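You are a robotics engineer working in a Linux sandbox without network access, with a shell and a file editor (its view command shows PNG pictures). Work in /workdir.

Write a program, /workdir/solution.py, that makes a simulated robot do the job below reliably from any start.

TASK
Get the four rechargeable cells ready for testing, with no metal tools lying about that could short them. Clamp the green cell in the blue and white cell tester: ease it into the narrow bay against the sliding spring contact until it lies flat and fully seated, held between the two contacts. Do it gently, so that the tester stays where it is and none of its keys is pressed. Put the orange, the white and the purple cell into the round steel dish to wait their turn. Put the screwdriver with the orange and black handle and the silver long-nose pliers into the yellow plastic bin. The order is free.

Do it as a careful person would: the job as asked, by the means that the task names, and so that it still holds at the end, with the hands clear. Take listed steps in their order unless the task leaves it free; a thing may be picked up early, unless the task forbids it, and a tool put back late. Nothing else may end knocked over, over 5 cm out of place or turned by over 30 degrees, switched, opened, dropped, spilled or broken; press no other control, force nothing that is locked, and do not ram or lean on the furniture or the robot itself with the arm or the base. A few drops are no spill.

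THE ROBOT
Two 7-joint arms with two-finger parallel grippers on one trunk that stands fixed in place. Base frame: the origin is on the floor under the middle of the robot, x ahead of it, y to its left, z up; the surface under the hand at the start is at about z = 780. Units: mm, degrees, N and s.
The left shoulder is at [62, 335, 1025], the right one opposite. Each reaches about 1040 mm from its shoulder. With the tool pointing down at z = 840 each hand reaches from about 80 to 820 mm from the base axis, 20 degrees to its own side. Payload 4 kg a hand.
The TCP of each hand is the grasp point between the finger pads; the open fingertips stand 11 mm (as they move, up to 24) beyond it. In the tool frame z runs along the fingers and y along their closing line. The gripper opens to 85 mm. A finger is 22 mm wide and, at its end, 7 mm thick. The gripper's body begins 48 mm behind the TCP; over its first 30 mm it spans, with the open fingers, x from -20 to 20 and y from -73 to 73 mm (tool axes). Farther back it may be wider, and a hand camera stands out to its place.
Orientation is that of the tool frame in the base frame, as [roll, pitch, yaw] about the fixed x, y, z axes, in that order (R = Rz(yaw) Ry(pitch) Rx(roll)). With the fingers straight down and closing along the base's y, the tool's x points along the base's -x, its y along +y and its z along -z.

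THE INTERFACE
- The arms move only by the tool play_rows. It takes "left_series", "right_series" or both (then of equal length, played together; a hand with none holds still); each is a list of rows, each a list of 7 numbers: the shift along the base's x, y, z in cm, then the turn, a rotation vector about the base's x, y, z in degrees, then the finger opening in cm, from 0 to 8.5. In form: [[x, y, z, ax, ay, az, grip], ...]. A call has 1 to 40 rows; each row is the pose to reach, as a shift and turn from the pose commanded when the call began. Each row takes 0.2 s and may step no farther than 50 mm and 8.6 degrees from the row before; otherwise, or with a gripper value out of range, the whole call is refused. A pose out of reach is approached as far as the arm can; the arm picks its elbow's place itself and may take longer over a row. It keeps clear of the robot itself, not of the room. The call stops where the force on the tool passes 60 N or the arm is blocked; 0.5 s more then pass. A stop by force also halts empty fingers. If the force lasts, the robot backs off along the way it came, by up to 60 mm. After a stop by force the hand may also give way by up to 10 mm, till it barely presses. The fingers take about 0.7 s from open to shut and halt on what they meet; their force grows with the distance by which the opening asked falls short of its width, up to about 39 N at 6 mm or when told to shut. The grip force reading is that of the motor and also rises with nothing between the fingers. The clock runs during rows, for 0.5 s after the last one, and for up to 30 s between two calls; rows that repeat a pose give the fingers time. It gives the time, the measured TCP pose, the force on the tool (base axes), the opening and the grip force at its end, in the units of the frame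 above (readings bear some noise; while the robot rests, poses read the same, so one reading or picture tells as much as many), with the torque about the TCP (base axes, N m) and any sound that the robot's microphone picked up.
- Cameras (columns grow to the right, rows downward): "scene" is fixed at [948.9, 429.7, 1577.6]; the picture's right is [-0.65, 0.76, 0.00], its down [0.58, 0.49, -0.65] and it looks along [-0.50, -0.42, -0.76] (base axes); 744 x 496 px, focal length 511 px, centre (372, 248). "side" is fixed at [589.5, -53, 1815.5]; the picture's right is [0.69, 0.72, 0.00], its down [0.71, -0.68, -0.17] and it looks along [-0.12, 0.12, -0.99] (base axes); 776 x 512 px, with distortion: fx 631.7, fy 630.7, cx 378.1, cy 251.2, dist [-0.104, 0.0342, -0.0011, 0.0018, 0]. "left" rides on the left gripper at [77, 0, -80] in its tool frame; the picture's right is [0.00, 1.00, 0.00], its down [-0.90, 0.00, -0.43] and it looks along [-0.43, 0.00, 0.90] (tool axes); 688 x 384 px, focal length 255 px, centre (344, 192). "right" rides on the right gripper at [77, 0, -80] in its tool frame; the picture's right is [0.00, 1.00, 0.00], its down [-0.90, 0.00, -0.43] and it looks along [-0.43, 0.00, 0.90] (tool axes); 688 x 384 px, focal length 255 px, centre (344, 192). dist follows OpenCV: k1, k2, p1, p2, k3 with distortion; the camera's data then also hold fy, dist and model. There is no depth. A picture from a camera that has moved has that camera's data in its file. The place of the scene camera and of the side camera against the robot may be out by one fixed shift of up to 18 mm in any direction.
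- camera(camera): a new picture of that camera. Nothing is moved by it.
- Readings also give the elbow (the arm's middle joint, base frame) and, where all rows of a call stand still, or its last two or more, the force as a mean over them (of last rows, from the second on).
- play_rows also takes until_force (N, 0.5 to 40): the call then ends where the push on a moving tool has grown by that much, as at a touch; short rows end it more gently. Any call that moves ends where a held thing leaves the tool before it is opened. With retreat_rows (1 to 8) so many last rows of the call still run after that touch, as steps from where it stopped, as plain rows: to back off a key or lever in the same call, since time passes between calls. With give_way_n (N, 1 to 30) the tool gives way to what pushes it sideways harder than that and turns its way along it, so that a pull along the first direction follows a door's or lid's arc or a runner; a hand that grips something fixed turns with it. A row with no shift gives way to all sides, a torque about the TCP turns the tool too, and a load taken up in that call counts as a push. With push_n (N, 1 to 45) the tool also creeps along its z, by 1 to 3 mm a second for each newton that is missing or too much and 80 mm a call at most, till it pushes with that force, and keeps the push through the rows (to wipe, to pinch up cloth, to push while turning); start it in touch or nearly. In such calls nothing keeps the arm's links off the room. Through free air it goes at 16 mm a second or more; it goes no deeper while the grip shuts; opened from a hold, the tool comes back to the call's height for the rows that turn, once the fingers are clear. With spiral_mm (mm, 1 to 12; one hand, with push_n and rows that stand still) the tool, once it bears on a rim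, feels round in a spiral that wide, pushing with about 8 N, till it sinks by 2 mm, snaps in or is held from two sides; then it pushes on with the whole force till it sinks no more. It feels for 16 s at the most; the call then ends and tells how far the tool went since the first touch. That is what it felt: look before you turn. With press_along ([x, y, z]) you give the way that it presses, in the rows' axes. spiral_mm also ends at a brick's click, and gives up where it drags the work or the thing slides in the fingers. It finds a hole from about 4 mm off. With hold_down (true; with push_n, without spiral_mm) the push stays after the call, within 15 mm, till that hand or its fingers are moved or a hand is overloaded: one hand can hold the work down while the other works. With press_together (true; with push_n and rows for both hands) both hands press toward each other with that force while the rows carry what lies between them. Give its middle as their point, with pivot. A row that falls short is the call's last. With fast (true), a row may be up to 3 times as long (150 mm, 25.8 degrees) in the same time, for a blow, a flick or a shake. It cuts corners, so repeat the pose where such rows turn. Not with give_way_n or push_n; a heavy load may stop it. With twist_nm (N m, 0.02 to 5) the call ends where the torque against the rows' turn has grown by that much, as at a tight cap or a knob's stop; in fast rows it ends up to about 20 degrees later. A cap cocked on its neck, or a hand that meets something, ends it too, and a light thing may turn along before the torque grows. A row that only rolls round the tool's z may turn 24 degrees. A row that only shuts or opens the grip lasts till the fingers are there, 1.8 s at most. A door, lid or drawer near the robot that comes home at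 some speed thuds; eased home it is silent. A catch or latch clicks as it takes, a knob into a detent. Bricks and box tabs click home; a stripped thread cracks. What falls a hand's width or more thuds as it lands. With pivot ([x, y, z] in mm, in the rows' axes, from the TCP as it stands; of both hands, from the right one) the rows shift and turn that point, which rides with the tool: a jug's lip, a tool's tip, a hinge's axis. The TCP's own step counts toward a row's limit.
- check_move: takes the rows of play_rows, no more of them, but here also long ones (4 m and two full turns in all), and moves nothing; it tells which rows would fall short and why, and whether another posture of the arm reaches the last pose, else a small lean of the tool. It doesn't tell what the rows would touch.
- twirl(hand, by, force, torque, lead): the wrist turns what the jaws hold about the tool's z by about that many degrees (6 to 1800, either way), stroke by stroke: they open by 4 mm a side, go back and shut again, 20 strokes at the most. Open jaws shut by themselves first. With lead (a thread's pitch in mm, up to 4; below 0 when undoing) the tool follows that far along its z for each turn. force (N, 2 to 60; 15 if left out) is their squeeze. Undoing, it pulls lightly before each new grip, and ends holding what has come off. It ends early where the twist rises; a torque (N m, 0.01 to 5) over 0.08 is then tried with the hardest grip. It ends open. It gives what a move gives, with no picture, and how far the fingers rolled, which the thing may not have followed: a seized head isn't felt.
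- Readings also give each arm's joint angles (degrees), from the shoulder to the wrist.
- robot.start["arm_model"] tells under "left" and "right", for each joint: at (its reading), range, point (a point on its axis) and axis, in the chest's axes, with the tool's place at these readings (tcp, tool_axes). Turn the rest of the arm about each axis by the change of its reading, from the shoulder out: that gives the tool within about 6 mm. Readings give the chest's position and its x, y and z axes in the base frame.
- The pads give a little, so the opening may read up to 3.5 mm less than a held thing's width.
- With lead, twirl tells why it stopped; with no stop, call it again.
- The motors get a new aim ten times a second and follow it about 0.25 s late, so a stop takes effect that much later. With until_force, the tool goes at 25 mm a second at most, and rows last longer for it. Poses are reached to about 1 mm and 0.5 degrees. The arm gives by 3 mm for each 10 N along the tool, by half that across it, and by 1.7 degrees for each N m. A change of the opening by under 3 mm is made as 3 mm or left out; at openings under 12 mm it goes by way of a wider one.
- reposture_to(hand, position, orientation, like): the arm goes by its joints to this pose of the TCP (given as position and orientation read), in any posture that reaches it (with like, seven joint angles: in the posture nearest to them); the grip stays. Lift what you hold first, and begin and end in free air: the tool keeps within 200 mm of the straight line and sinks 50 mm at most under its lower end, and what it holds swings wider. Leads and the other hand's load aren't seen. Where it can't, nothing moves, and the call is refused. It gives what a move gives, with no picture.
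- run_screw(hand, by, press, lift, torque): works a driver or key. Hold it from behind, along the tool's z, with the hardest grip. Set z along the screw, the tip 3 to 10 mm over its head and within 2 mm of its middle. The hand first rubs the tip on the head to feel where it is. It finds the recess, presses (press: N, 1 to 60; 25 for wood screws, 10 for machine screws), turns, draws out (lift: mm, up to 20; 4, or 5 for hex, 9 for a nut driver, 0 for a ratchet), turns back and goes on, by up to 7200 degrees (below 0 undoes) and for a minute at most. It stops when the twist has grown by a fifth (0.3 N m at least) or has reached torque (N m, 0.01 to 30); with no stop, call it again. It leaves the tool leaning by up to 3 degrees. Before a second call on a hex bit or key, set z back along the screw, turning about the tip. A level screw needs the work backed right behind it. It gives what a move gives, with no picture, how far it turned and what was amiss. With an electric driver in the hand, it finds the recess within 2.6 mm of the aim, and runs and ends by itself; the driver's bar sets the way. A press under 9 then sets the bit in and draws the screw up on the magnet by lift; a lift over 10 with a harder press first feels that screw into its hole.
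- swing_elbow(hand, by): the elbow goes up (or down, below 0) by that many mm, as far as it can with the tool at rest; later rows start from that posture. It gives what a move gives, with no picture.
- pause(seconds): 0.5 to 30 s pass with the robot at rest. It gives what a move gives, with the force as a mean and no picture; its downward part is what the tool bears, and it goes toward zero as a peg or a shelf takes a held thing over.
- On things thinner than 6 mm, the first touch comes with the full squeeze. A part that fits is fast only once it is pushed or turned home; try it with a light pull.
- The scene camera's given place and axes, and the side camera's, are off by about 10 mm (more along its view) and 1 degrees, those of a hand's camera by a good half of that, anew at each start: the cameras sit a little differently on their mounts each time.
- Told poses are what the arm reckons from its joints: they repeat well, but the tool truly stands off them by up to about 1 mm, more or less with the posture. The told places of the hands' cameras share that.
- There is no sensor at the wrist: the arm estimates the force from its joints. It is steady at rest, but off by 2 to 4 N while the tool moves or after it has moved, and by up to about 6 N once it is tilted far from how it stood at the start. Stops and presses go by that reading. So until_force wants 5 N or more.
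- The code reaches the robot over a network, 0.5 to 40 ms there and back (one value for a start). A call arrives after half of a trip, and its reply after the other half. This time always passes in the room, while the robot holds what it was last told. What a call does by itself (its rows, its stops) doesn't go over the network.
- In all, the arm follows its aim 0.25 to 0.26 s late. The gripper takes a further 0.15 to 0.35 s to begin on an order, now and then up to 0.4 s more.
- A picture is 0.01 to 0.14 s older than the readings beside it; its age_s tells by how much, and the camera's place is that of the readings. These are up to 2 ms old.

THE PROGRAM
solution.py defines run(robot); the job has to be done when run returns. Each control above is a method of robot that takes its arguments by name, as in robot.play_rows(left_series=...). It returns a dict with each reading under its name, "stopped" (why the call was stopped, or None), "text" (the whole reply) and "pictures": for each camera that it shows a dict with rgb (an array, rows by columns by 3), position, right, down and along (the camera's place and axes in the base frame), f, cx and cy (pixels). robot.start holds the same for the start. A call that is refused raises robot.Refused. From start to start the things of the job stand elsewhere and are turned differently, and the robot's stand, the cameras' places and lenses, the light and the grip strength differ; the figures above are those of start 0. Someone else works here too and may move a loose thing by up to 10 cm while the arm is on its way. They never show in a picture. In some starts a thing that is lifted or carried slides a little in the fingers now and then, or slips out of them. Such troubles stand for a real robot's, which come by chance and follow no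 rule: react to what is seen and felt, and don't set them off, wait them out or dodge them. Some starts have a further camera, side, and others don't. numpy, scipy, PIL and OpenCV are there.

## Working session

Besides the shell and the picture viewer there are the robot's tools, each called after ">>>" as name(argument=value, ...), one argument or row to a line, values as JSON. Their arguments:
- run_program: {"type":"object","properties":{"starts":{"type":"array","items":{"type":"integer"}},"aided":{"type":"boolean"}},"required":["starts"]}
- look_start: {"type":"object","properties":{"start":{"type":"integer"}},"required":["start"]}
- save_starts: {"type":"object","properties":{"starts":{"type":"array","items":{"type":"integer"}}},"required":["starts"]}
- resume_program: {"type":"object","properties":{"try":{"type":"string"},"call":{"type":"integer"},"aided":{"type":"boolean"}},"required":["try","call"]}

Start 0 reads:
time_s: 0.0
left_position: [344.5, 151.1, 1170.4]
left_orientation: [180.0, 0.0, -180.0]
left_force: [0.0, 0.0, 0.0]
left_moment: [0.0, 0.0, 0.0]
left_finger_gap: 85.0
left_grasp_force: 0.1
left_joint angles: [24.9, 3.5, -7.6, 80.2, 0.4, 96.4, 147.6]
left_elbow: [85.0, 325.2, 1445.0]
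right_position: [353.0, -129.5, 1153.7]
right_orientation: [180.0, 0.0, -180.0]
right_force: [0.0, 0.0, 0.0]
right_moment: [0.0, 0.0, 0.0]
right_finger_gap: 85.0
right_grasp_force: 0.1
right_joint angles: [20.2, 6.3, -16.1, 80.3, 1.8, 93.6, 143.9]
right_elbow: [103.9, -320.0, 1443.0]
chest position: [0.1, -0.1, 1024.8]
chest axes: [[1.0, -0.0002, 0.0], [0.0002, 1.0, 0.0], [0.0, 0.0, 1.0]]
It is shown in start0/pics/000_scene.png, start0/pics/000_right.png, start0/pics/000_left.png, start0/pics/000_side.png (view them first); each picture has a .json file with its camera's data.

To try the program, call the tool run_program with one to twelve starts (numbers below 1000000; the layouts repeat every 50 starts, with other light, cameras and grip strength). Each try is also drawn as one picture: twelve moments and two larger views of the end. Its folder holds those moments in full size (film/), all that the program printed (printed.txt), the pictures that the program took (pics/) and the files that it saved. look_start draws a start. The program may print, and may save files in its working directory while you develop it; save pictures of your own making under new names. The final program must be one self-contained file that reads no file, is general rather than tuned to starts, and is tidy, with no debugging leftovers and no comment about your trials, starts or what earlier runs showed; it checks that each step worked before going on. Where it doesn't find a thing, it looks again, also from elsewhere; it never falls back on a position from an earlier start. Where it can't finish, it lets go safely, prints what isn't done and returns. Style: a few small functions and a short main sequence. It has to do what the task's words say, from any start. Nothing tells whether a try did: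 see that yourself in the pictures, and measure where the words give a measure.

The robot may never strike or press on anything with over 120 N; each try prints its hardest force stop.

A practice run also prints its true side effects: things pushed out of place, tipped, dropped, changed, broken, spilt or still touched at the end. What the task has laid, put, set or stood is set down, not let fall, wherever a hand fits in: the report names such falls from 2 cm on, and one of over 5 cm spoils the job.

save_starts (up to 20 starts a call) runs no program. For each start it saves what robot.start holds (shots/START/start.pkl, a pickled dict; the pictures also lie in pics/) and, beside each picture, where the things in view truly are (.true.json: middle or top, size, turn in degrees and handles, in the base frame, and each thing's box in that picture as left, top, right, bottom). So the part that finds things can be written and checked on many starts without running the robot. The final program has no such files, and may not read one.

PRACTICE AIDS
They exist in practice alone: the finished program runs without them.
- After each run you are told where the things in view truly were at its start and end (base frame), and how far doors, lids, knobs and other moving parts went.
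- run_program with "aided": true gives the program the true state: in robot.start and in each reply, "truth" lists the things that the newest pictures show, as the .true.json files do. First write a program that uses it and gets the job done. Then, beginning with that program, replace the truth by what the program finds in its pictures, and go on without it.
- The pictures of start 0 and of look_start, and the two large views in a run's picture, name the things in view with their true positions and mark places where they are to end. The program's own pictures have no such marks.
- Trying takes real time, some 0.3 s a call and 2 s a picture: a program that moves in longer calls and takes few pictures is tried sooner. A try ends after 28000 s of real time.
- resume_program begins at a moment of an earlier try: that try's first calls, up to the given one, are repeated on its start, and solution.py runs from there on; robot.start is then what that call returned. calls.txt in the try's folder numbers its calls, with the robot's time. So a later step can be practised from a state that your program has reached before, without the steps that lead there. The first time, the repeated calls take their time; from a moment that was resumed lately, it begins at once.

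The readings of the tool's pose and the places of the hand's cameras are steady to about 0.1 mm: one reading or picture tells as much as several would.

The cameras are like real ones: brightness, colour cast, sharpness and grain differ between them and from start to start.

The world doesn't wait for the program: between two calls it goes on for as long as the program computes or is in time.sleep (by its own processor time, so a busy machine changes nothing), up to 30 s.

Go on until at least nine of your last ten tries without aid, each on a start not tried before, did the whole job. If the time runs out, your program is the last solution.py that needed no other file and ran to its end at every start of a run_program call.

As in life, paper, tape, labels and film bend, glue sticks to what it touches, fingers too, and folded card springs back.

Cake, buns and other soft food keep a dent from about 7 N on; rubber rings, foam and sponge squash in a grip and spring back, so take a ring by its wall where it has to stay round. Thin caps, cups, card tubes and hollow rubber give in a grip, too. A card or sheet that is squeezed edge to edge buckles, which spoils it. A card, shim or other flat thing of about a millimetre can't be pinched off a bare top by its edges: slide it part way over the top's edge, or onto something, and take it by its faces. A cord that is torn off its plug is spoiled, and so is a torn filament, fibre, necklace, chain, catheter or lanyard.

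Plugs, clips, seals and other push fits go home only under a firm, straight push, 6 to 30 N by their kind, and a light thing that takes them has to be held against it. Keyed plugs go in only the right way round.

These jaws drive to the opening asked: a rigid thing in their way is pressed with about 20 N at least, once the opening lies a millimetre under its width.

```bash
cd /workdir; ls -laR . | head -50; cat start0/pics/*.json; nproc; free -g; python3 -c "import cv2, scipy, numpy; print(cv2.__version__, scipy.__version__, numpy.__version__)"; pip list 2>/dev/null
```

```text
.:
total 16
drwxr-xr-x  4 agent agent 4096 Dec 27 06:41 .
drwxr-xr-x 22 root  root  4096 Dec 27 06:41 ..
drwxr-xr-x  2 agent agent 4096 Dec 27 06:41 pics
drwxr-xr-x  3 agent agent 4096 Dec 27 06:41 start0

./pics:
total 8
drwxr-xr-x 2 agent agent 4096 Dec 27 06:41 .
drwxr-xr-x 4 agent agent 4096 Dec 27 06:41 ..

./start0:
total 12
drwxr-xr-x 3 agent agent 4096 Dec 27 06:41 .
drwxr-xr-x 4 agent agent 4096 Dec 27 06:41 ..
drwxr-xr-x 2 agent agent 4096 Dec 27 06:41 pics

./start0/pics:
total 1984
drwxr-xr-x 2 agent agent   4096 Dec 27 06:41 .
drwxr-xr-x 3 agent agent   4096 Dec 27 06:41 ..
-rw-r--r-- 1 agent agent    192 Jan  1  1970 000_left.json
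-rw-r--r-- 1 agent agent 433784 Jan  1  1970 000_left.png
-rw-r--r-- 1 agent agent    193 Jan  1  1970 000_right.json
-rw-r--r-- 1 agent agent 417427 Jan  1  1970 000_right.png
-rw-r--r-- 1 agent agent    195 Jan  1  1970 000_scene.json
-rw-r--r-- 1 agent agent 528795 Jan  1  1970 000_scene.png
-rw-r--r-- 1 agent agent    273 Jan  1  1970 000_side.json
-rw-r--r-- 1 agent agent 620705 Jan  1  1970 000_side.png
{"position": [268.7, 150.5, 1251.1], "right": [0.001, 1.0, 0.0009], "down": [0.9029, -0.0012, 0.4298], "along": [0.4298, 0.0003, -0.9029], "f": 255.3, "cx": 344.0, "cy": 192.0, "age_s": 0.024}{"position": [276.1, -127.5, 1233.2], "right": [0.0008, 1.0, 0.0006], "down": [0.9031, -0.001, 0.4295], "along": [0.4295, 0.0002, -0.9031], "f": 255.3, "cx": 344.0, "cy": 192.0, "age_s": 0.055}{"position": [948.9, 429.7, 1577.6], "right": [-0.645, 0.7642, 0.0], "down": [0.5803, 0.4898, -0.6507], "along": [-0.4973, -0.4197, -0.7593], "f": 511.0, "cx": 372.0, "cy": 248.0, "age_s": 0.076}{"position": [589.5, -53.0, 1815.5], "right": [0.6934, 0.7205, 0.0], "down": [0.7098, -0.6831, -0.1722], "along": [-0.1241, 0.1194, -0.9851], "f": 631.7, "cx": 378.1, "cy": 251.2, "fy": 630.7, "dist": [-0.104, 0.0342, -0.0011, 0.0018, 0], "model": "radial", "age_s": 0.077}2
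               total        used        free      shared  buff/cache   available
Mem:               3           0           3           0           0           3
Swap:              0           0           0
4.12.0 1.16.1 2.3.5
```

View /workdir/start0/pics/000_scene.png

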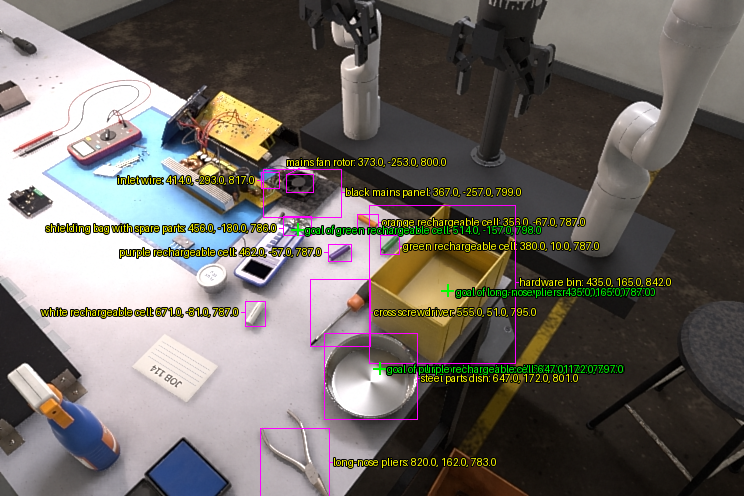

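View /workdir/start0/pics/000_side.png

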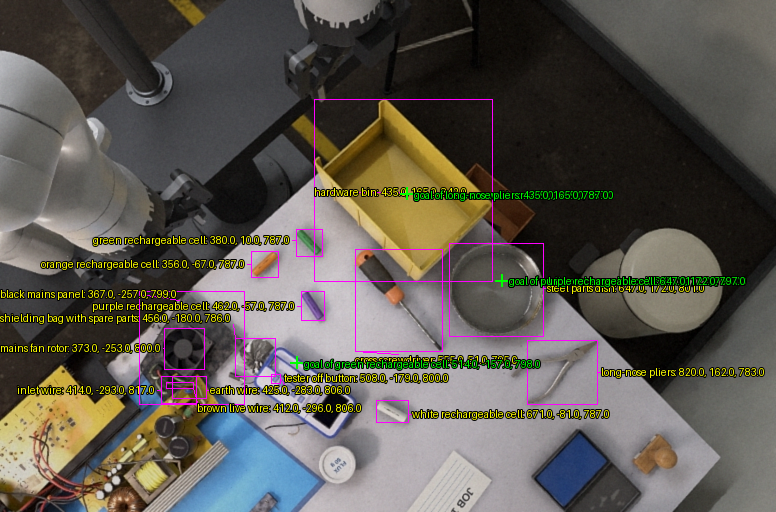

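View /workdir/start0/pics/000_left.png

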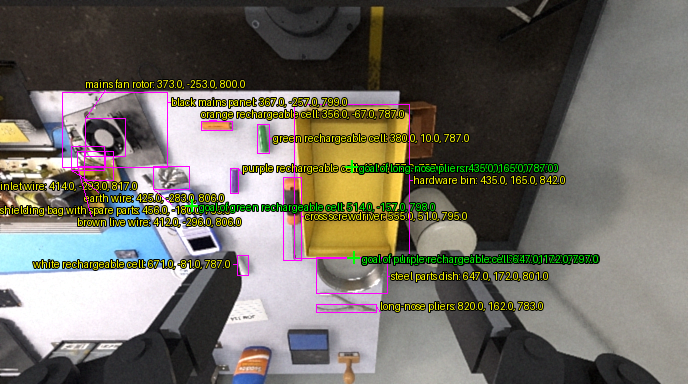

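View /workdir/start0/pics/000_right.png

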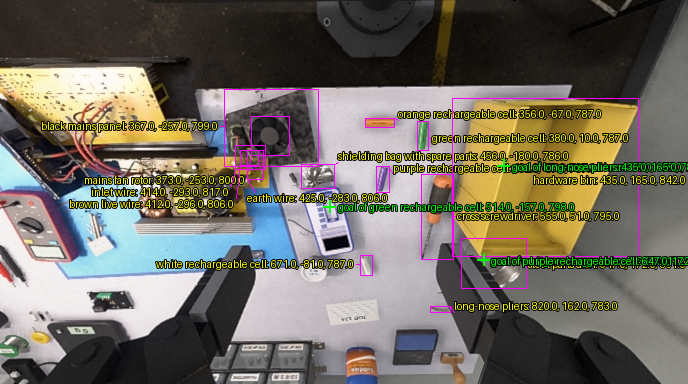

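>>> save_starts(
  starts=[0,1,2,3,4,5,6,7,8,9,10,11,12,13,14,15,16,17,18,19],
)

```text
shots/0: start.pkl, pics/000_scene.true.json, pics/000_right.true.json, pics/000_left.true.json, pics/000_side.true.json
shots/1: start.pkl, pics/000_scene.true.json, pics/000_right.true.json, pics/000_left.true.json, pics/000_side.true.json
shots/2: start.pkl, pics/000_scene.true.json, pics/000_right.true.json, pics/000_left.true.json, pics/000_side.true.json
shots/3: start.pkl, pics/000_scene.true.json, pics/000_right.true.json, pics/000_left.true.json, pics/000_side.true.json
shots/4: start.pkl, pics/000_scene.true.json, pics/000_right.true.json, pics/000_left.true.json, pics/000_side.true.json
shots/5: start.pkl, pics/000_scene.true.json, pics/000_right.true.json, pics/000_left.true.json, pics/000_side.true.json
shots/6: start.pkl, pics/000_scene.true.json, pics/000_right.true.json, pics/000_left.true.json, pics/000_side.true.json
shots/7: start.pkl, pics/000_scene.true.json, pics/000_right.true.json, pics/000_left.true.json, pics/000_side.true.json
shots/8: start.pkl, pics/000_scene.true.json, pics/000_right.true.json, pics/000_left.true.json, pics/000_side.true.json
shots/9: start.pkl, pics/000_scene.true.json, pics/000_right.true.json, pics/000_left.true.json, pics/000_side.true.json
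shots/10: start.pkl, pics/000_scene.true.json, pics/000_right.true.json, pics/000_left.true.json, pics/000_side.true.json
shots/11: start.pkl, pics/000_scene.true.json, pics/000_right.true.json, pics/000_left.true.json, pics/000_side.true.json
shots/12: start.pkl, pics/000_scene.true.json, pics/000_right.true.json, pics/000_left.true.json, pics/000_side.true.json
shots/13: start.pkl, pics/000_scene.true.json, pics/000_right.true.json, pics/000_left.true.json, pics/000_side.true.json
shots/14: start.pkl, pics/000_scene.true.json, pics/000_right.true.json, pics/000_left.true.json, pics/000_side.true.json
shots/15: start.pkl, pics/000_scene.true.json, pics/000_right.true.json, pics/000_left.true.json, pics/000_side.true.json
shots/16: start.pkl, pics/000_scene.true.json, pics/000_right.true.json, pics/000_left.true.json, pics/000_side.true.json
shots/17: start.pkl, pics/000_scene.true.json, pics/000_right.true.json, pics/000_left.true.json, pics/000_side.true.json
shots/18: start.pkl, pics/000_scene.true.json, pics/000_right.true.json, pics/000_left.true.json, pics/000_side.true.json
shots/19: start.pkl, pics/000_scene.true.json, pics/000_right.true.json, pics/000_left.true.json, pics/000_side.true.json
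```

```bash
cd /workdir; ls shots/0 shots/0/pics; cat shots/0/pics/000_side.true.json; python3 -c "
import pickle
s=pickle.load(open('shots/0/start.pkl','rb'))
for k,v in s.items():
    if k=='pictures':
        for c,p in v.items(): print(c,{a:(b if a!='rgb' else b.shape) for a,b in p.items()})
    else: print(k,':',v)
"
```

```text
shots/0:
pics
start.pkl

shots/0/pics:
000_left.json
000_left.png
000_left.true.json
000_right.json
000_right.png
000_right.true.json
000_scene.json
000_scene.png
000_scene.true.json
000_side.json
000_side.png
000_side.true.json
{"time_s": 0.0, "things": [{"name": "green rechargeable cell", "centre": [380.0, 10.0, 787.0], "size": [14.0, 50.0, 14.0], "yaw": -90.0, "tilt": 0, "foot_top_z": [780.0, 794.0], "box": [296, 229, 322, 256]}, {"name": "cell tester bay", "top": [514.0, -157.0, 798.0], "size": [18.0, 53.0], "yaw": -78.0}, {"name": "orange rechargeable cell", "centre": [356.0, -67.0, 787.0], "size": [14.0, 50.0, 14.0], "yaw": 0.0, "tilt": 0, "foot_top_z": [780.0, 794.0], "box": [251, 251, 278, 277]}, {"name": "steel parts dish", "centre": [647.0, 172.0, 801.0], "size": [150.0, 146.0, 42.0], "yaw": 175.0, "tilt": 0, "foot_top_z": [780.0, 822.0], "box": [449, 243, 543, 336]}, {"name": "white rechargeable cell", "centre": [671.0, -81.0, 787.0], "size": [14.0, 50.0, 14.0], "yaw": 107.0, "tilt": 0, "foot_top_z": [780.0, 794.0], "box": [376, 400, 408, 422]}, {"name": "purple rechargeable cell", "centre": [462.0, -57.0, 787.0], "size": [14.0, 50.0, 14.0], "yaw": -99.0, "tilt": 0, "foot_top_z": [780.0, 794.0], "box": [301, 291, 324, 320]}, {"name": "cross screwdriver", "centre": [555.0, 51.0, 795.0], "size": [204.0, 34.0, 31.0], "yaw": -3.0, "tilt": 0, "foot_top_z": [780.0, 811.0], "handles": [[499.0, 54.0, 795.0]], "box": [355, 249, 442, 351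]}, {"name": "hardware bin", "centre": [435.0, 165.0, 842.0], "size": [150.0, 235.0, 125.0], "yaw": -90.0, "tilt": 0, "foot_top_z": [780.0, 905.0], "handles": [[321.0, 165.0, 845.0]], "box": [314, 99, 492, 281]}, {"name": "long-nose pliers", "centre": [820.0, 162.0, 783.0], "size": [60.0, 143.0, 7.0], "yaw": -26.0, "tilt": 0, "foot_top_z": [780.0, 787.0], "box": [527, 340, 597, 404]}, {"name": "mains fan rotor", "centre": [373.0, -253.0, 800.0], "moves": "turns", "axis": [0.0, 0.0, 1.0], "pivot": [373.0, -253.0, 789.0], "now": -0.0, "shut_open": [0.0, 360.0], "box": [164, 328, 204, 369]}, {"name": "inlet wire", "centre": [414.0, -293.0, 817.0], "corners": [[424.0, -269.0, 820.0], [421.0, -267.0, 818.0], [385.0, -307.0, 817.0], [425.0, -322.0, 805.0]], "top_z": 823.0, "box": [161, 376, 196, 403]}, {"name": "earth wire", "centre": [425.0, -283.0, 806.0], "corners": [[453.0, -281.0, 796.0], [453.0, -281.0, 796.0], [395.0, -294.0, 811.0], [395.0, -294.0, 811.0]], "top_z": 811.0, "box": [172, 376, 206, 398]}, {"name": "shielding bag with spare parts", "centre": [456.0, -180.0, 786.0], "size": [63.0, 50.0, 12.0], "yaw": -90.0, "tilt": 0, "foot_top_z": [780.0, 792.0], "box": [235, 338, 275, 376]}, {"name": "black mains panel", "centre": [367.0, -257.0, 799.0], "size": [160.0, 132.0, 38.0], "yaw": -90.0, "tilt": 0, "foot_top_z": [780.0, 818.0], "box": [139, 291, 244, 404]}, {"name": "tester off button", "centre": [508.0, -179.0, 800.0], "moves": "slides", "axis": [0.0, 0.0, -1.0], "now": -0.0, "shut_open": [0.0, 2.0], "box": [271, 374, 280, 383]}, {"name": "brown live wire", "centre": [412.0, -296.0, 806.0], "corners": [[427.0, -284.0, 796.0], [427.0, -284.0, 796.0], [395.0, -308.0, 811.0], [395.0, -308.0, 811.0]], "top_z": 811.0, "box": [166, 382, 193, 388]}]}stopped : None
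text : time_s: 0.0
left_position: [344.5, 151.1, 1170.4]
left_orientation: [180.0, 0.0, -180.0]
left_force: [0.0, 0.0, 0.0]
left_moment: [0.0, 0.0, 0.0]
left_finger_gap: 85.0
left_grasp_force: 0.1
left_joint angles: [24.9, 3.5, -7.6, 80.2, 0.4, 96.4, 147.6]
left_elbow: [85.0, 325.2, 1445.0]
right_position: [353.0, -129.5, 1153.7]
right_orientation: [180.0, 0.0, -180.0]
right_force: [0.0, 0.0, 0.0]
right_moment: [0.0, 0.0, 0.0]
right_finger_gap: 85.0
right_grasp_force: 0.1
right_joint angles: [20.2, 6.3, -16.1, 80.3, 1.8, 93.6, 143.9]
right_elbow: [103.9, -320.0, 1443.0]
chest position: [0.1, -0.1, 1024.8]
chest axes: [[1.0, -0.0002, 0.0], [0.0002, 1.0, 0.0], [0.0, 0.0, 1.0]]
time_s : 0.0
left_position : [344.5, 151.1, 1170.4]
left_orientation : [180.0, 0.0, -180.0]
left_force : [0.0, 0.0, 0.0]
left_moment : [0.0, 0.0, 0.0]
left_finger_gap : 85.0
left_grasp_force : 0.1
left_joint angles : [24.9, 3.5, -7.6, 80.2, 0.4, 96.4, 147.6]
left_elbow : [85.0, 325.2, 1445.0]
right_position : [353.0, -129.5, 1153.7]
right_orientation : [180.0, 0.0, -180.0]
right_force : [0.0, 0.0, 0.0]
right_moment : [0.0, 0.0, 0.0]
right_finger_gap : 85.0
right_grasp_force : 0.1
right_joint angles : [20.2, 6.3, -16.1, 80.3, 1.8, 93.6, 143.9]
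right_elbow : [103.9, -320.0, 1443.0]
chest position : [0.1, -0.1, 1024.8]
chest axes : [[1.0, -0.0002, 0.0], [0.0002, 1.0, 0.0], [0.0, 0.0, 1.0]]
scene {'position': array([ 948.9,  429.7, 1577.6]), 'right': array([-0.645 ,  0.7642,  0.    ]), 'down': array([ 0.5803,  0.4898, -0.6507]), 'along': array([-0.4973, -0.4197, -0.7593]), 'f': 511.0, 'cx': 372.0, 'cy': 248.0, 'age_s': 0.076, 'rgb': (496, 744, 3)}
right {'position': array([ 276.1, -127.5, 1233.2]), 'right': array([8.e-04, 1.e+00, 6.e-04]), 'down': array([ 0.9031, -0.001 ,  0.4295]), 'along': array([ 4.295e-01,  2.000e-04, -9.031e-01]), 'f': 255.3, 'cx': 344.0, 'cy': 192.0, 'age_s': 0.055, 'rgb': (384, 688, 3)}
left {'position': array([ 268.7,  150.5, 1251.1]), 'right': array([1.e-03, 1.e+00, 9.e-04]), 'down': array([ 0.9029, -0.0012,  0.4298]), 'along': array([ 4.298e-01,  3.000e-04, -9.029e-01]), 'f': 255.3, 'cx': 344.0, 'cy': 192.0, 'age_s': 0.024, 'rgb': (384, 688, 3)}
side {'position': array([ 589.5,  -53. , 1815.5]), 'right': array([0.6934, 0.7205, 0.    ]), 'down': array([ 0.7098, -0.6831, -0.1722]), 'along': array([-0.1241,  0.1194, -0.9851]), 'f': 631.7, 'cx': 378.1, 'cy': 251.2, 'fy': 630.7, 'dist': array([-0.104 ,  0.0342, -0.0011,  0.0018,  0.    ]), 'model': 'radial', 'age_s': 0.077, 'rgb': (512, 776, 3)}
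arm_model : {'left': {'at': [24.91, 3.46, -7.62, 80.19, 0.43, 96.37, 147.56], 'range': [[-175.0, 175.0], [-126.0, 126.0], [-175.0, 175.0], [2.0, 145.0], [-175.0, 175.0], [-117.0, 117.0], [-175.0, 175.0]], 'point': [[60.0, 330.0, -128.4], [62.3, 334.9, 0.0], [76.5, 335.3, 210.0], [84.5, 324.6, 420.0], [255.9, 208.0, 443.3], [344.6, 151.4, 455.1], [344.5, 151.1, 287.6]], 'axis': [[0.0, 0.0, -1.0], [0.4212, 0.907, 0.0], [0.0547, -0.0254, 0.9982], [0.5374, 0.8433, -0.008], [0.8385, -0.5334, 0.1112], [0.5368, 0.8437, -0.0006], [-0.0001, -0.0006, -1.0]], 'slides': [False, False, False, False, False, False, False], 'tcp': [344.5, 151.1, 145.6], 'tool_axes': [[-1.0, 0.0003, 0.0001], [0.0003, 1.0, -0.0006], [-0.0001, -0.0006, -1.0]]}, 'right': {'at': [20.22, 6.34, -16.15, 80.29, 1.77, 93.65, 143.85], 'range': [[-175.0, 175.0], [-126.0, 126.0], [-175.0, 175.0], [2.0, 145.0], [-175.0, 175.0], [-117.0, 117.0], [-175.0, 175.0]], 'point': [[60.0, -330.0, -128.4], [61.9, -335.0, 0.0], [85.9, -333.0, 209.1], [103.9, -319.8, 418.4], [268.1, -192.0, 431.7], [353.4, -129.4, 438.4], [353.2, -129.4, 270.9]], 'axis': [[0.0, 0.0, 1.0], [-0.3455, 0.9384, 0.0], [-0.1037, -0.0382, -0.9939], [-0.5913, 0.8059, 0.0307], [-0.8058, -0.5888, -0.0631], [-0.59, 0.8074, -0.0002], [0.0004, 0.0005, 1.0]], 'slides': [False, False, False, False, False, False, False], 'tcp': [353.1, -129.5, 128.9], 'tool_axes': [[-1.0, -0.0002, 0.0004], [-0.0002, 1.0, -0.0005], [-0.0004, -0.0005, -1.0]]}}
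```

```bash
cd /workdir; mkdir -p dev view; cat > dev/summ.py <<'E'
import json,glob,os,pickle,sys
import numpy as np
def truth(s):
    T={}
    for f in glob.glob(f'/workdir/shots/{s}/pics/*.true.json'):
        for t in json.load(open(f))['things']:
            T[t['name']]=t
    return T
if __name__=='__main__':
  names=set()
  for s in sorted(map(int,os.listdir('/workdir/shots'))):
    T=truth(s); st=pickle.load(open(f'/workdir/shots/{s}/start.pkl','rb'))
    print('---',s,list(st['pictures']),st['left_position'],st['right_position'],st['pictures']['scene']['position'],st['chest position'])
    names|=set(T)
    o=[]
    for n in ['green rechargeable cell','orange rechargeable cell','white rechargeable cell','purple rechargeable cell','cell tester bay','steel parts dish','hardware bin','cross screwdriver','long-nose pliers']:
        t=T.get(n)
        o.append(f"{n.split()[0]}:{[int(v) for v in t.get('centre',t.get('top'))]}/{t['yaw']:.0f}" if t else n+' NONE')
    print('  '.join(o))
  print(names)
E
python3 dev/summ.py
python3 - <<'E'
import cv2,numpy as np
for k in range(2):
    ims=[cv2.resize(cv2.imread(f'/workdir/shots/{s}/pics/000_scene.png'),(660,440)) for s in range(1+k*9,10+k*9)]
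    cv2.imwrite(f'/workdir/view/m{k}.jpg',np.vstack([np.hstack(ims[i*3:i*3+3]) for i in range(3)]))
E
```

```text
--- 0 ['scene', 'right', 'left', 'side'] [344.5, 151.1, 1170.4] [353.0, -129.5, 1153.7] [ 948.9  429.7 1577.6] [0.1, -0.1, 1024.8]
green:[380, 10, 787]/-90  orange:[356, -67, 787]/0  white:[671, -81, 787]/107  purple:[462, -57, 787]/-99  cell:[514, -157, 798]/-78  steel:[647, 172, 801]/175  hardware:[435, 165, 842]/-90  cross:[555, 51, 795]/-3  long-nose:[820, 162, 783]/-26
--- 1 ['scene', 'right', 'left', 'side'] [336.7, 167.9, 1219.5] [355.3, -126.5, 1193.3] [ 700.3 -535.8 1553.9] [-0.1, -0.1, 1024.7]
green:[359, 25, 787]/89  orange:[321, -81, 787]/17  white:[621, -87, 787]/-95  purple:[420, -60, 787]/-90  cell:[464, -157, 798]/-78  steel:[614, 184, 801]/3  hardware:[385, 165, 842]/-90  cross:[528, 18, 795]/-23  long-nose:[763, 154, 783]/10
--- 2 ['scene', 'right', 'left', 'side'] [353.4, 129.5, 1174.2] [389.1, -244.8, 1142.3] [ 349.9 -709.9 1452.1] [-0.1, 0.0, 1024.8]
green:[270, -26, 787]/-86  orange:[274, -137, 787]/-173  white:[612, -138, 787]/-119  purple:[391, -101, 787]/99  cell:[414, -207, 798]/-78  steel:[552, 91, 801]/-169  hardware:[335, 115, 842]/-90  cross:[518, -33, 795]/3  long-nose:[705, 70, 783]/16
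--- 3 ['scene', 'right', 'left', 'side'] [435.0, 147.3, 1126.2] [419.3, -188.2, 1144.9] [ 924.  -386.6 1505.7] [0.2, 0.2, 1024.9]
green:[322, -60, 787]/115  orange:[287, -126, 787]/176  white:[668, -159, 787]/98  purple:[420, -110, 787]/-90  cell:[464, -207, 798]/-78  steel:[582, 98, 801]/163  hardware:[334, 123, 842]/-91  cross:[535, -44, 795]/-174  long-nose:[760, 40, 783]/0
--- 4 ['scene', 'right', 'left', 'side'] [350.4, 137.1, 1161.3] [394.2, -237.1, 1155.5] [ 928.6 -163.8 1567.8] [-0.1, 0.1, 1024.7]
green:[260, -38, 787]/-138  orange:[291, -122, 787]/71  white:[575, -159, 787]/-147  purple:[370, -110, 787]/-90  cell:[414, -207, 798]/-78  steel:[578, 127, 801]/7  hardware:[335, 115, 842]/-90  cross:[519, -56, 795]/-10  long-nose:[710, 40, 783]/0
--- 5 ['scene', 'right', 'left', 'side'] [357.4, 118.0, 1185.6] [407.1, -214.1, 1096.1] [ 932.2  313.7 1498.1] [0.0, -0.0, 1024.9]
green:[292, -41, 787]/19  orange:[288, -129, 787]/34  white:[580, -145, 787]/-95  purple:[359, -103, 787]/140  cell:[414, -207, 798]/-78  steel:[570, 110, 801]/-90  hardware:[335, 115, 842]/-90  cross:[541, -55, 795]/170  long-nose:[705, 81, 783]/-180
--- 6 ['scene', 'right', 'left', 'side'] [385.2, 250.1, 1183.8] [428.0, -167.4, 1151.6] [ 929.3   63.4 1638.8] [-0.1, 0.2, 1024.7]
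green:[297, 14, 787]/140  orange:[322, -50, 787]/179  white:[600, -50, 787]/-90  purple:[370, -10, 787]/-90  cell:[414, -107, 798]/-78  steel:[509, 209, 801]/-166  hardware:[310, 199, 842]/-7  cross:[475, 39, 795]/-3  long-nose:[733, 89, 783]/170
--- 7 ['scene', 'right', 'left', 'side'] [447.5, 308.7, 1138.6] [367.6, -79.8, 1189.3] [ 625.  -586.7 1526.2] [-0.0, 0.1, 1024.7]
green:[340, 20, 787]/156  orange:[344, -49, 787]/-10  white:[653, -36, 787]/34  purple:[420, -10, 787]/-90  cell:[464, -107, 798]/-78  steel:[613, 231, 801]/96  hardware:[374, 202, 842]/105  cross:[614, 28, 795]/-177  long-nose:[831, 228, 783]/-74
--- 8 ['scene', 'right', 'left', 'side'] [420.6, 185.7, 1155.2] [358.4, -115.0, 1159.5] [ 904.8  358.4 1594.4] [0.2, -0.0, 1024.9]
green:[320, -29, 787]/-156  orange:[310, -80, 787]/-90  white:[661, -93, 787]/129  purple:[436, -53, 787]/-96  cell:[464, -157, 798]/-78  steel:[612, 168, 801]/10  hardware:[385, 165, 842]/-90  cross:[580, 10, 795]/-10  long-nose:[768, 114, 783]/160
--- 9 ['scene', 'right', 'left', 'side'] [430.9, 160.2, 1129.1] [418.8, -189.5, 1133.0] [ 896.7  454.2 1562.2] [-0.1, 0.1, 1024.8]
green:[280, -70, 787]/146  orange:[244, -126, 787]/75  white:[578, -134, 787]/-146  purple:[370, -101, 787]/91  cell:[414, -207, 798]/-78  steel:[554, 137, 801]/6  hardware:[335, 115, 842]/-90  cross:[497, -30, 795]/-180  long-nose:[776, 156, 783]/80
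--- 10 ['scene', 'right', 'left', 'side'] [337.9, 165.3, 1188.1] [416.1, -195.8, 1123.8] [ 948.6  -57.6 1643.7] [0.1, 0.1, 1024.8]
green:[317, -34, 787]/155  orange:[340, -96, 787]/-138  white:[646, -113, 787]/76  purple:[446, -59, 787]/-19  cell:[464, -157, 798]/-78  steel:[620, 160, 801]/-90  hardware:[383, 175, 842]/87  cross:[580, 10, 795]/-10  long-nose:[770, 31, 783]/180
--- 11 ['scene', 'right', 'left', 'side'] [425.3, 174.5, 1149.8] [331.6, -178.1, 1201.1] [ 864.9 -274.4 1731. ] [-0.0, -0.2, 1024.8]
green:[263, -72, 787]/7  orange:[242, -138, 787]/51  white:[600, -150, 787]/-90  purple:[425, -108, 787]/117  cell:[414, -207, 798]/-78  steel:[570, 110, 801]/-90  hardware:[335, 115, 842]/-90  cross:[492, -6, 795]/2  long-nose:[765, 166, 783]/-78
--- 12 ['scene', 'right', 'left', 'side'] [334.1, 173.1, 1182.8] [416.6, -194.3, 1117.8] [ 951.8   80.3 1633.2] [-0.1, 0.1, 1024.7]
green:[336, -25, 787]/-58  orange:[349, -79, 787]/127  white:[666, -94, 787]/95  purple:[413, -55, 787]/-80  cell:[464, -157, 798]/-78  steel:[600, 116, 801]/-1  hardware:[355, 137, 842]/71  cross:[588, -31, 795]/-8  long-nose:[755, 187, 783]/-177
--- 13 ['scene', 'right', 'left', 'side'] [330.7, 179.5, 1190.1] [423.4, -179.3, 1148.4] [ 839.1 -516.8 1518. ] [-0.1, -0.0, 1024.8]
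green:[376, 28, 787]/-139  orange:[346, -85, 787]/-109  white:[700, -100, 787]/-90  purple:[508, -47, 787]/-177  cell:[514, -157, 798]/-78  steel:[670, 160, 801]/-90  hardware:[435, 165, 842]/-90  cross:[615, 30, 795]/177  long-nose:[810, 174, 783]/9
--- 14 ['scene', 'right', 'left', 'side'] [350.1, 136.8, 1169.0] [409.6, -208.0, 1165.1] [ 703.1 -640.4 1492.9] [-0.1, 0.1, 1024.9]
green:[322, -75, 787]/-123  orange:[292, -132, 787]/142  white:[631, -135, 787]/8  purple:[420, -110, 787]/-90  cell:[464, -207, 798]/-78  steel:[620, 110, 801]/-90  hardware:[385, 115, 842]/-90  cross:[606, -41, 795]/22  long-nose:[792, 80, 783]/174
--- 15 ['scene', 'right', 'left', 'side'] [325.9, 188.6, 1194.7] [354.3, -125.2, 1168.8] [ 899.2  339.8 1631.2] [0.2, 0.1, 1024.8]
green:[312, 17, 787]/-115  orange:[338, -42, 787]/-53  white:[646, -40, 787]/8  purple:[420, -10, 787]/-90  cell:[464, -107, 798]/-78  steel:[620, 210, 801]/-90  hardware:[367, 216, 842]/-104  cross:[580, 60, 795]/-10  long-nose:[760, 140, 783]/0
--- 16 ['scene', 'right', 'left', 'side'] [426.8, 171.1, 1121.9] [342.4, -156.2, 1200.4] [ 679.3 -636.8 1408.7] [-0.1, 0.1, 1024.8]
green:[267, 20, 787]/140  orange:[285, -75, 787]/176  white:[611, -99, 787]/-165  purple:[389, -69, 787]/126  cell:[414, -157, 798]/-78  steel:[562, 169, 801]/-39  hardware:[305, 166, 842]/-74  cross:[530, 10, 795]/-10  long-nose:[734, 71, 783]/10
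--- 17 ['scene', 'right', 'left', 'side'] [398.4, 229.6, 1158.7] [352.1, -132.7, 1171.0] [ 912.6 -457.5 1370.8] [-0.1, 0.2, 1024.8]
green:[365, 59, 787]/65  orange:[336, -37, 787]/141  white:[630, -40, 787]/-21  purple:[420, -10, 787]/-90  cell:[464, -107, 798]/-78  steel:[620, 210, 801]/-90  hardware:[385, 215, 842]/-90  cross:[530, 38, 795]/2  long-nose:[760, 140, 783]/0
--- 18 ['scene', 'right', 'left', 'side'] [348.5, 139.2, 1180.2] [327.2, -185.3, 1219.4] [ 763.8 -454.9 1711.1] [-0.2, -0.1, 1024.7]
green:[267, -27, 787]/80  orange:[287, -112, 787]/-150  white:[600, -150, 787]/-90  purple:[353, -94, 787]/7  cell:[414, -207, 798]/-78  steel:[545, 124, 801]/47  hardware:[300, 115, 842]/-95  cross:[541, -77, 795]/-20  long-nose:[792, 155, 783]/69
--- 19 ['scene', 'right', 'left', 'side'] [408.8, 211.4, 1139.5] [362.7, -101.9, 1145.6] [ 913.6  266.3 1576.1] [-0.1, 0.0, 1024.8]
green:[296, 24, 787]/-175  orange:[260, -30, 787]/-90  white:[604, -65, 787]/114  purple:[370, -10, 787]/-90  cell:[414, -107, 798]/-78  steel:[570, 210, 801]/-90  hardware:[335, 215, 842]/-90  cross:[530, 60, 795]/-10  long-nose:[714, 191, 783]/-171
{'steel parts dish', 'black mains panel', 'cross screwdriver', 'earth wire', 'tester off button', 'tester hold button', 'brown live wire', 'inlet wire', 'tester test button', 'blue and white cell tester', 'white rechargeable cell', 'hardware bin', 'cell tester bay', 'mains fan rotor', 'tester spring contact', 'purple rechargeable cell', 'shielding bag with spare parts', 'green rechargeable cell', 'tester zero button', 'long-nose pliers', 'orange rechargeable cell', 'tester on button'}
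```

View /workdir/view/m0.jpg

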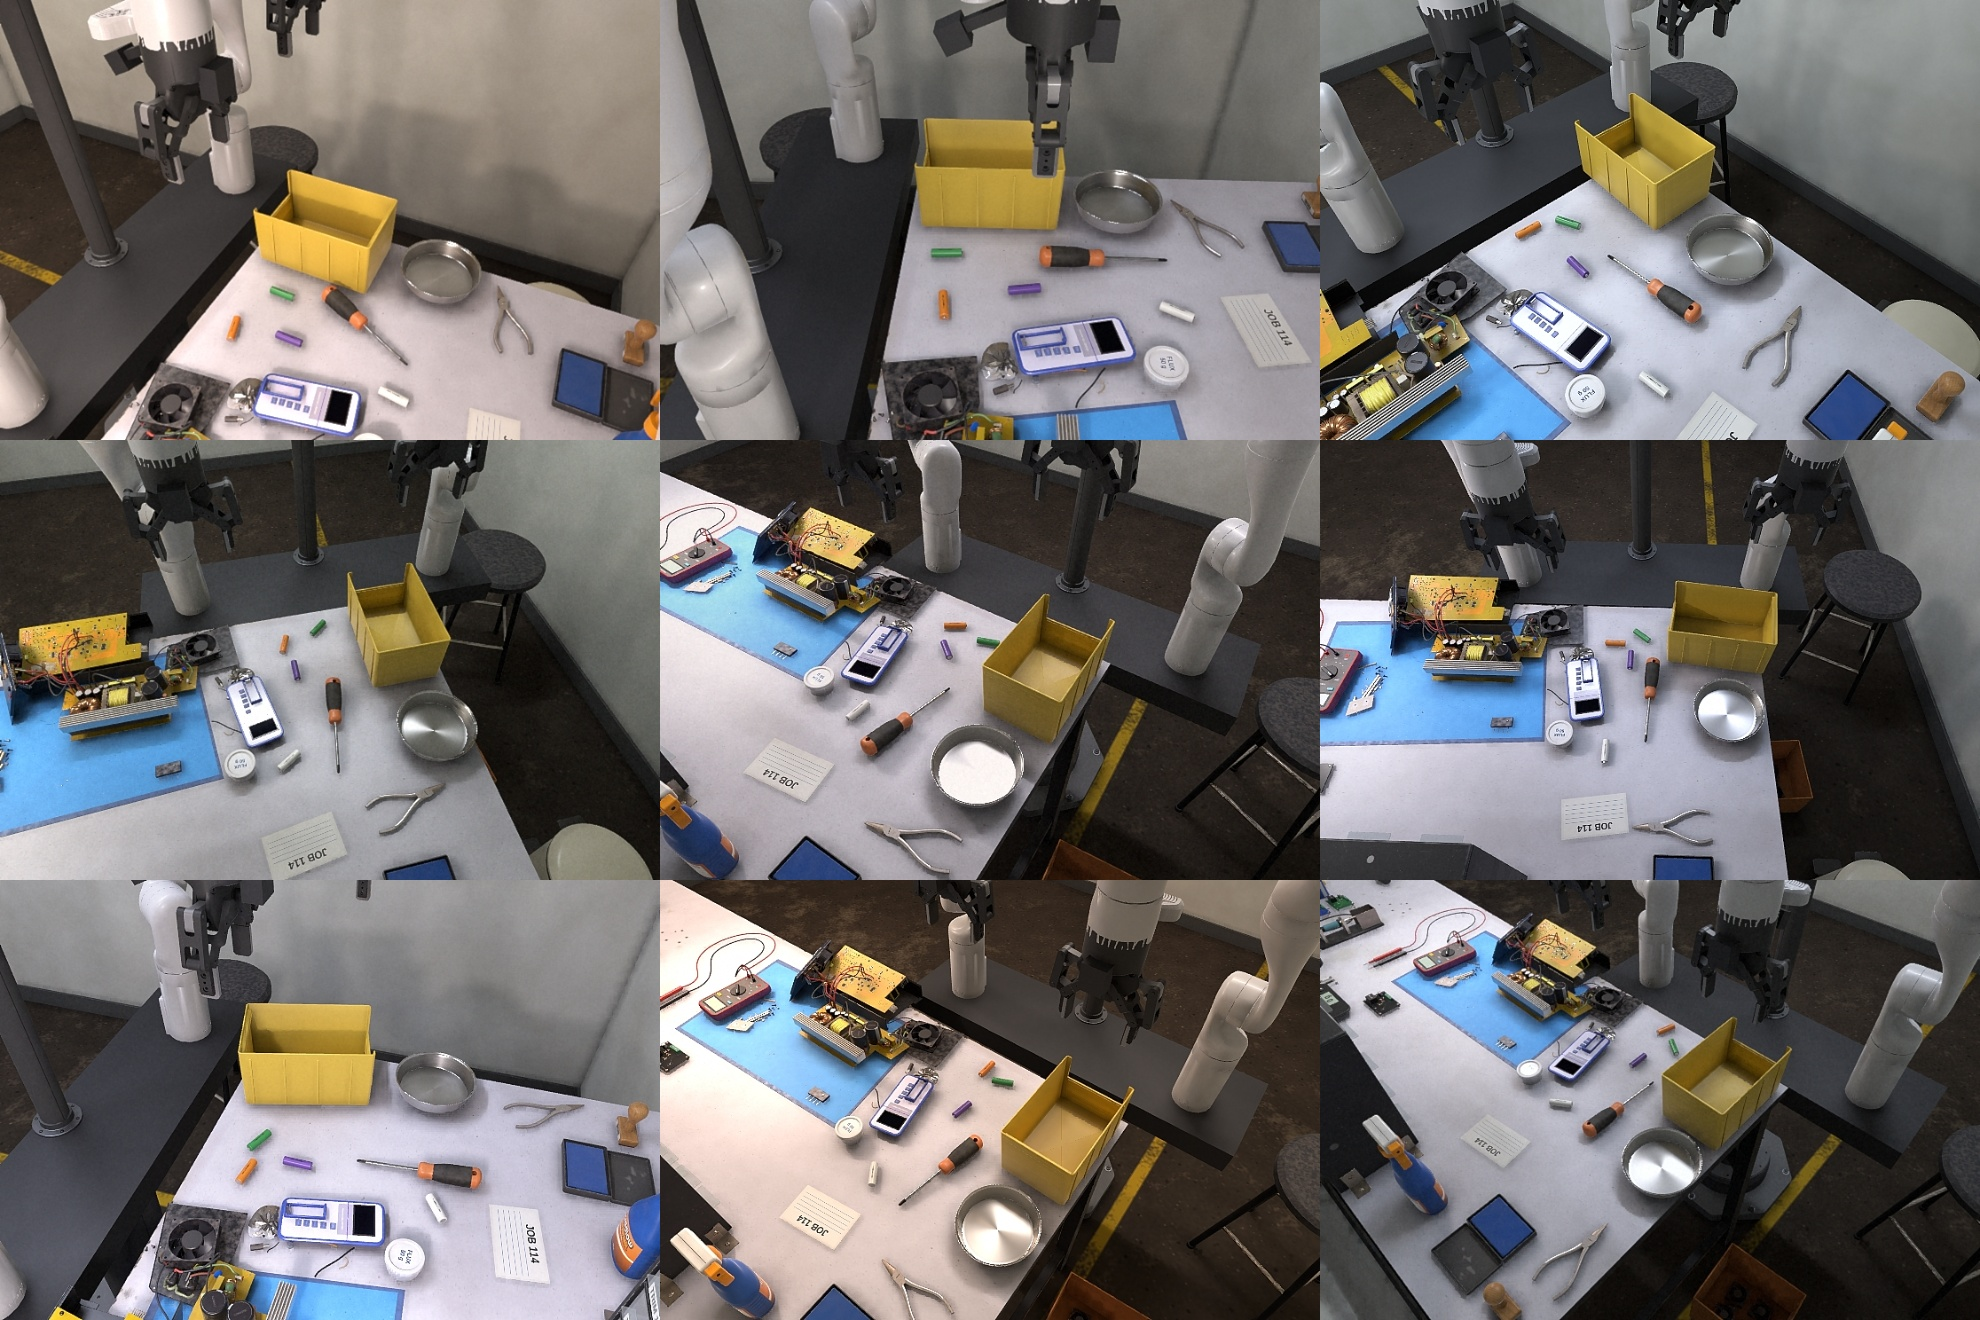

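```bash
cd /workdir; python3 - <<'E'
import sys; sys.path.insert(0,'dev')
from summ import truth
for s in (1,2,7):
    T=truth(s)
    for n,t in T.items():
        if 'tester' in n or 'bag' in n or 'bin' in n or 'plier' in n or 'screw' in n: print(s,t)
E
```

```text
1 {'name': 'cell tester bay', 'top': [464.0, -157.0, 798.0], 'size': [18.0, 53.0], 'yaw': -78.0}
1 {'name': 'cross screwdriver', 'centre': [528.0, 18.0, 795.0], 'size': [204.0, 34.0, 31.0], 'yaw': -23.0, 'tilt': 0, 'foot_top_z': [780.0, 811.0], 'handles': [[476.0, 40.0, 795.0]], 'box': [265, 158, 297, 233]}
1 {'name': 'hardware bin', 'centre': [385.0, 165.0, 842.0], 'size': [150.0, 235.0, 125.0], 'yaw': -90.0, 'tilt': 0, 'foot_top_z': [780.0, 905.0], 'handles': [[271.0, 165.0, 845.0]], 'box': [289, 72, 395, 216]}
1 {'name': 'long-nose pliers', 'centre': [763.0, 154.0, 783.0], 'size': [60.0, 143.0, 7.0], 'yaw': 10.0, 'tilt': 0, 'foot_top_z': [780.0, 787.0], 'box': [315, 263, 364, 288]}
1 {'name': 'tester off button', 'centre': [458.0, -179.0, 800.0], 'moves': 'slides', 'axis': [0.0, 0.0, -1.0], 'now': -0.0, 'shut_open': [0.0, 2.0]}
1 {'name': 'tester zero button', 'centre': [470.0, -176.0, 800.0], 'moves': 'slides', 'axis': [0.0, 0.0, -1.0], 'now': -0.0, 'shut_open': [0.0, 2.0]}
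1 {'name': 'shielding bag with spare parts', 'centre': [406.0, -180.0, 786.0], 'size': [63.0, 50.0, 12.0], 'yaw': -90.0, 'tilt': 0, 'foot_top_z': [780.0, 792.0], 'box': [159, 134, 193, 157]}
1 {'name': 'tester hold button', 'centre': [482.0, -175.0, 800.0], 'moves': 'slides', 'axis': [0.0, 0.0, -1.0], 'now': -0.0, 'shut_open': [0.0, 2.0]}
2 {'name': 'cell tester bay', 'top': [414.0, -207.0, 798.0], 'size': [18.0, 53.0], 'yaw': -78.0}
2 {'name': 'cross screwdriver', 'centre': [518.0, -33.0, 795.0], 'size': [204.0, 34.0, 31.0], 'yaw': 3.0, 'tilt': 0, 'foot_top_z': [780.0, 811.0], 'handles': [[462.0, -36.0, 795.0]], 'box': [250, 156, 278, 242]}
2 {'name': 'hardware bin', 'centre': [335.0, 115.0, 842.0], 'size': [150.0, 235.0, 125.0], 'yaw': -90.0, 'tilt': 0, 'foot_top_z': [780.0, 905.0], 'handles': [[221.0, 115.0, 845.0]], 'box': [272, 24, 398, 201]}
2 {'name': 'long-nose pliers', 'centre': [705.0, 70.0, 783.0], 'size': [60.0, 143.0, 7.0], 'yaw': 16.0, 'tilt': 0, 'foot_top_z': [780.0, 787.0], 'box': [298, 254, 347, 286]}
2 {'name': 'tester off button', 'centre': [408.0, -229.0, 800.0], 'moves': 'slides', 'axis': [0.0, 0.0, -1.0], 'now': -0.0, 'shut_open': [0.0, 2.0]}
2 {'name': 'tester zero button', 'centre': [420.0, -226.0, 800.0], 'moves': 'slides', 'axis': [0.0, 0.0, -1.0], 'now': -0.0, 'shut_open': [0.0, 2.0]}
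2 {'name': 'tester hold button', 'centre': [432.0, -225.0, 800.0], 'moves': 'slides', 'axis': [0.0, 0.0, -1.0], 'now': -0.0, 'shut_open': [0.0, 2.0]}
2 {'name': 'tester test button', 'centre': [445.0, -223.0, 800.0], 'moves': 'slides', 'axis': [0.0, 0.0, -1.0], 'now': -0.0, 'shut_open': [0.0, 2.0]}
2 {'name': 'tester on button', 'centre': [459.0, -221.0, 800.0], 'moves': 'slides', 'axis': [0.0, 0.0, -1.0], 'now': -0.0, 'shut_open': [0.0, 2.0]}
7 {'name': 'cell tester bay', 'top': [464.0, -107.0, 798.0], 'size': [18.0, 53.0], 'yaw': -78.0}
7 {'name': 'cross screwdriver', 'centre': [614.0, 28.0, 795.0], 'size': [204.0, 34.0, 31.0], 'yaw': -177.0, 'tilt': 0, 'foot_top_z': [780.0, 811.0], 'handles': [[670.0, 30.0, 795.0]], 'box': [180, 154, 214, 246]}
7 {'name': 'hardware bin', 'centre': [374.0, 202.0, 842.0], 'size': [150.0, 235.0, 125.0], 'yaw': 105.0, 'tilt': 0, 'foot_top_z': [780.0, 905.0], 'handles': [[484.0, 232.0, 845.0]], 'box': [142, 0, 336, 176]}
7 {'name': 'long-nose pliers', 'centre': [831.0, 228.0, 783.0], 'size': [60.0, 143.0, 7.0], 'yaw': -74.0, 'tilt': 0, 'foot_top_z': [780.0, 787.0], 'box': [283, 265, 328, 305]}
7 {'name': 'tester off button', 'centre': [458.0, -129.0, 800.0], 'moves': 'slides', 'axis': [0.0, 0.0, -1.0], 'now': -0.0, 'shut_open': [0.0, 2.0], 'box': [67, 121, 76, 128]}
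7 {'name': 'tester zero button', 'centre': [470.0, -126.0, 800.0], 'moves': 'slides', 'axis': [0.0, 0.0, -1.0], 'now': -0.0, 'shut_open': [0.0, 2.0], 'box': [72, 129, 80, 135]}
7 {'name': 'tester hold button', 'centre': [482.0, -125.0, 800.0], 'moves': 'slides', 'axis': [0.0, 0.0, -1.0], 'now': -0.0, 'shut_open': [0.0, 2.0], 'box': [77, 136, 85, 142]}
7 {'name': 'shielding bag with spare parts', 'centre': [406.0, -130.0, 786.0], 'size': [63.0, 50.0, 12.0], 'yaw': -90.0, 'tilt': 0, 'foot_top_z': [780.0, 792.0], 'box': [43, 73, 90, 106]}
7 {'name': 'tester test button', 'centre': [495.0, -123.0, 800.0], 'moves': 'slides', 'axis': [0.0, 0.0, -1.0], 'now': -0.0, 'shut_open': [0.0, 2.0]}
```

>>> save_starts(
  starts=[20,21,22,23,24,25,26,27,28,29,30,31,32,33,34],
)

```text
shots/20: start.pkl, pics/000_scene.true.json, pics/000_right.true.json, pics/000_left.true.json, pics/000_side.true.json
shots/21: start.pkl, pics/000_scene.true.json, pics/000_right.true.json, pics/000_left.true.json, pics/000_side.true.json
shots/22: start.pkl, pics/000_scene.true.json, pics/000_right.true.json, pics/000_left.true.json, pics/000_side.true.json
shots/23: start.pkl, pics/000_scene.true.json, pics/000_right.true.json, pics/000_left.true.json, pics/000_side.true.json
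shots/24: start.pkl, pics/000_scene.true.json, pics/000_right.true.json, pics/000_left.true.json, pics/000_side.true.json
shots/25: start.pkl, pics/000_scene.true.json, pics/000_right.true.json, pics/000_left.true.json, pics/000_side.true.json
shots/26: start.pkl, pics/000_scene.true.json, pics/000_right.true.json, pics/000_left.true.json, pics/000_side.true.json
shots/27: start.pkl, pics/000_scene.true.json, pics/000_right.true.json, pics/000_left.true.json, pics/000_side.true.json
shots/28: start.pkl, pics/000_scene.true.json, pics/000_right.true.json, pics/000_left.true.json, pics/000_side.true.json
shots/29: start.pkl, pics/000_scene.true.json, pics/000_right.true.json, pics/000_left.true.json, pics/000_side.true.json
shots/30: start.pkl, pics/000_scene.true.json, pics/000_right.true.json, pics/000_left.true.json, pics/000_side.true.json
shots/31: start.pkl, pics/000_scene.true.json, pics/000_right.true.json, pics/000_left.true.json, pics/000_side.true.json
shots/32: start.pkl, pics/000_scene.true.json, pics/000_right.true.json, pics/000_left.true.json, pics/000_side.true.json
shots/33: start.pkl, pics/000_scene.true.json, pics/000_right.true.json, pics/000_left.true.json, pics/000_side.true.json
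shots/34: start.pkl, pics/000_scene.true.json, pics/000_right.true.json, pics/000_left.true.json, pics/000_side.true.json
```

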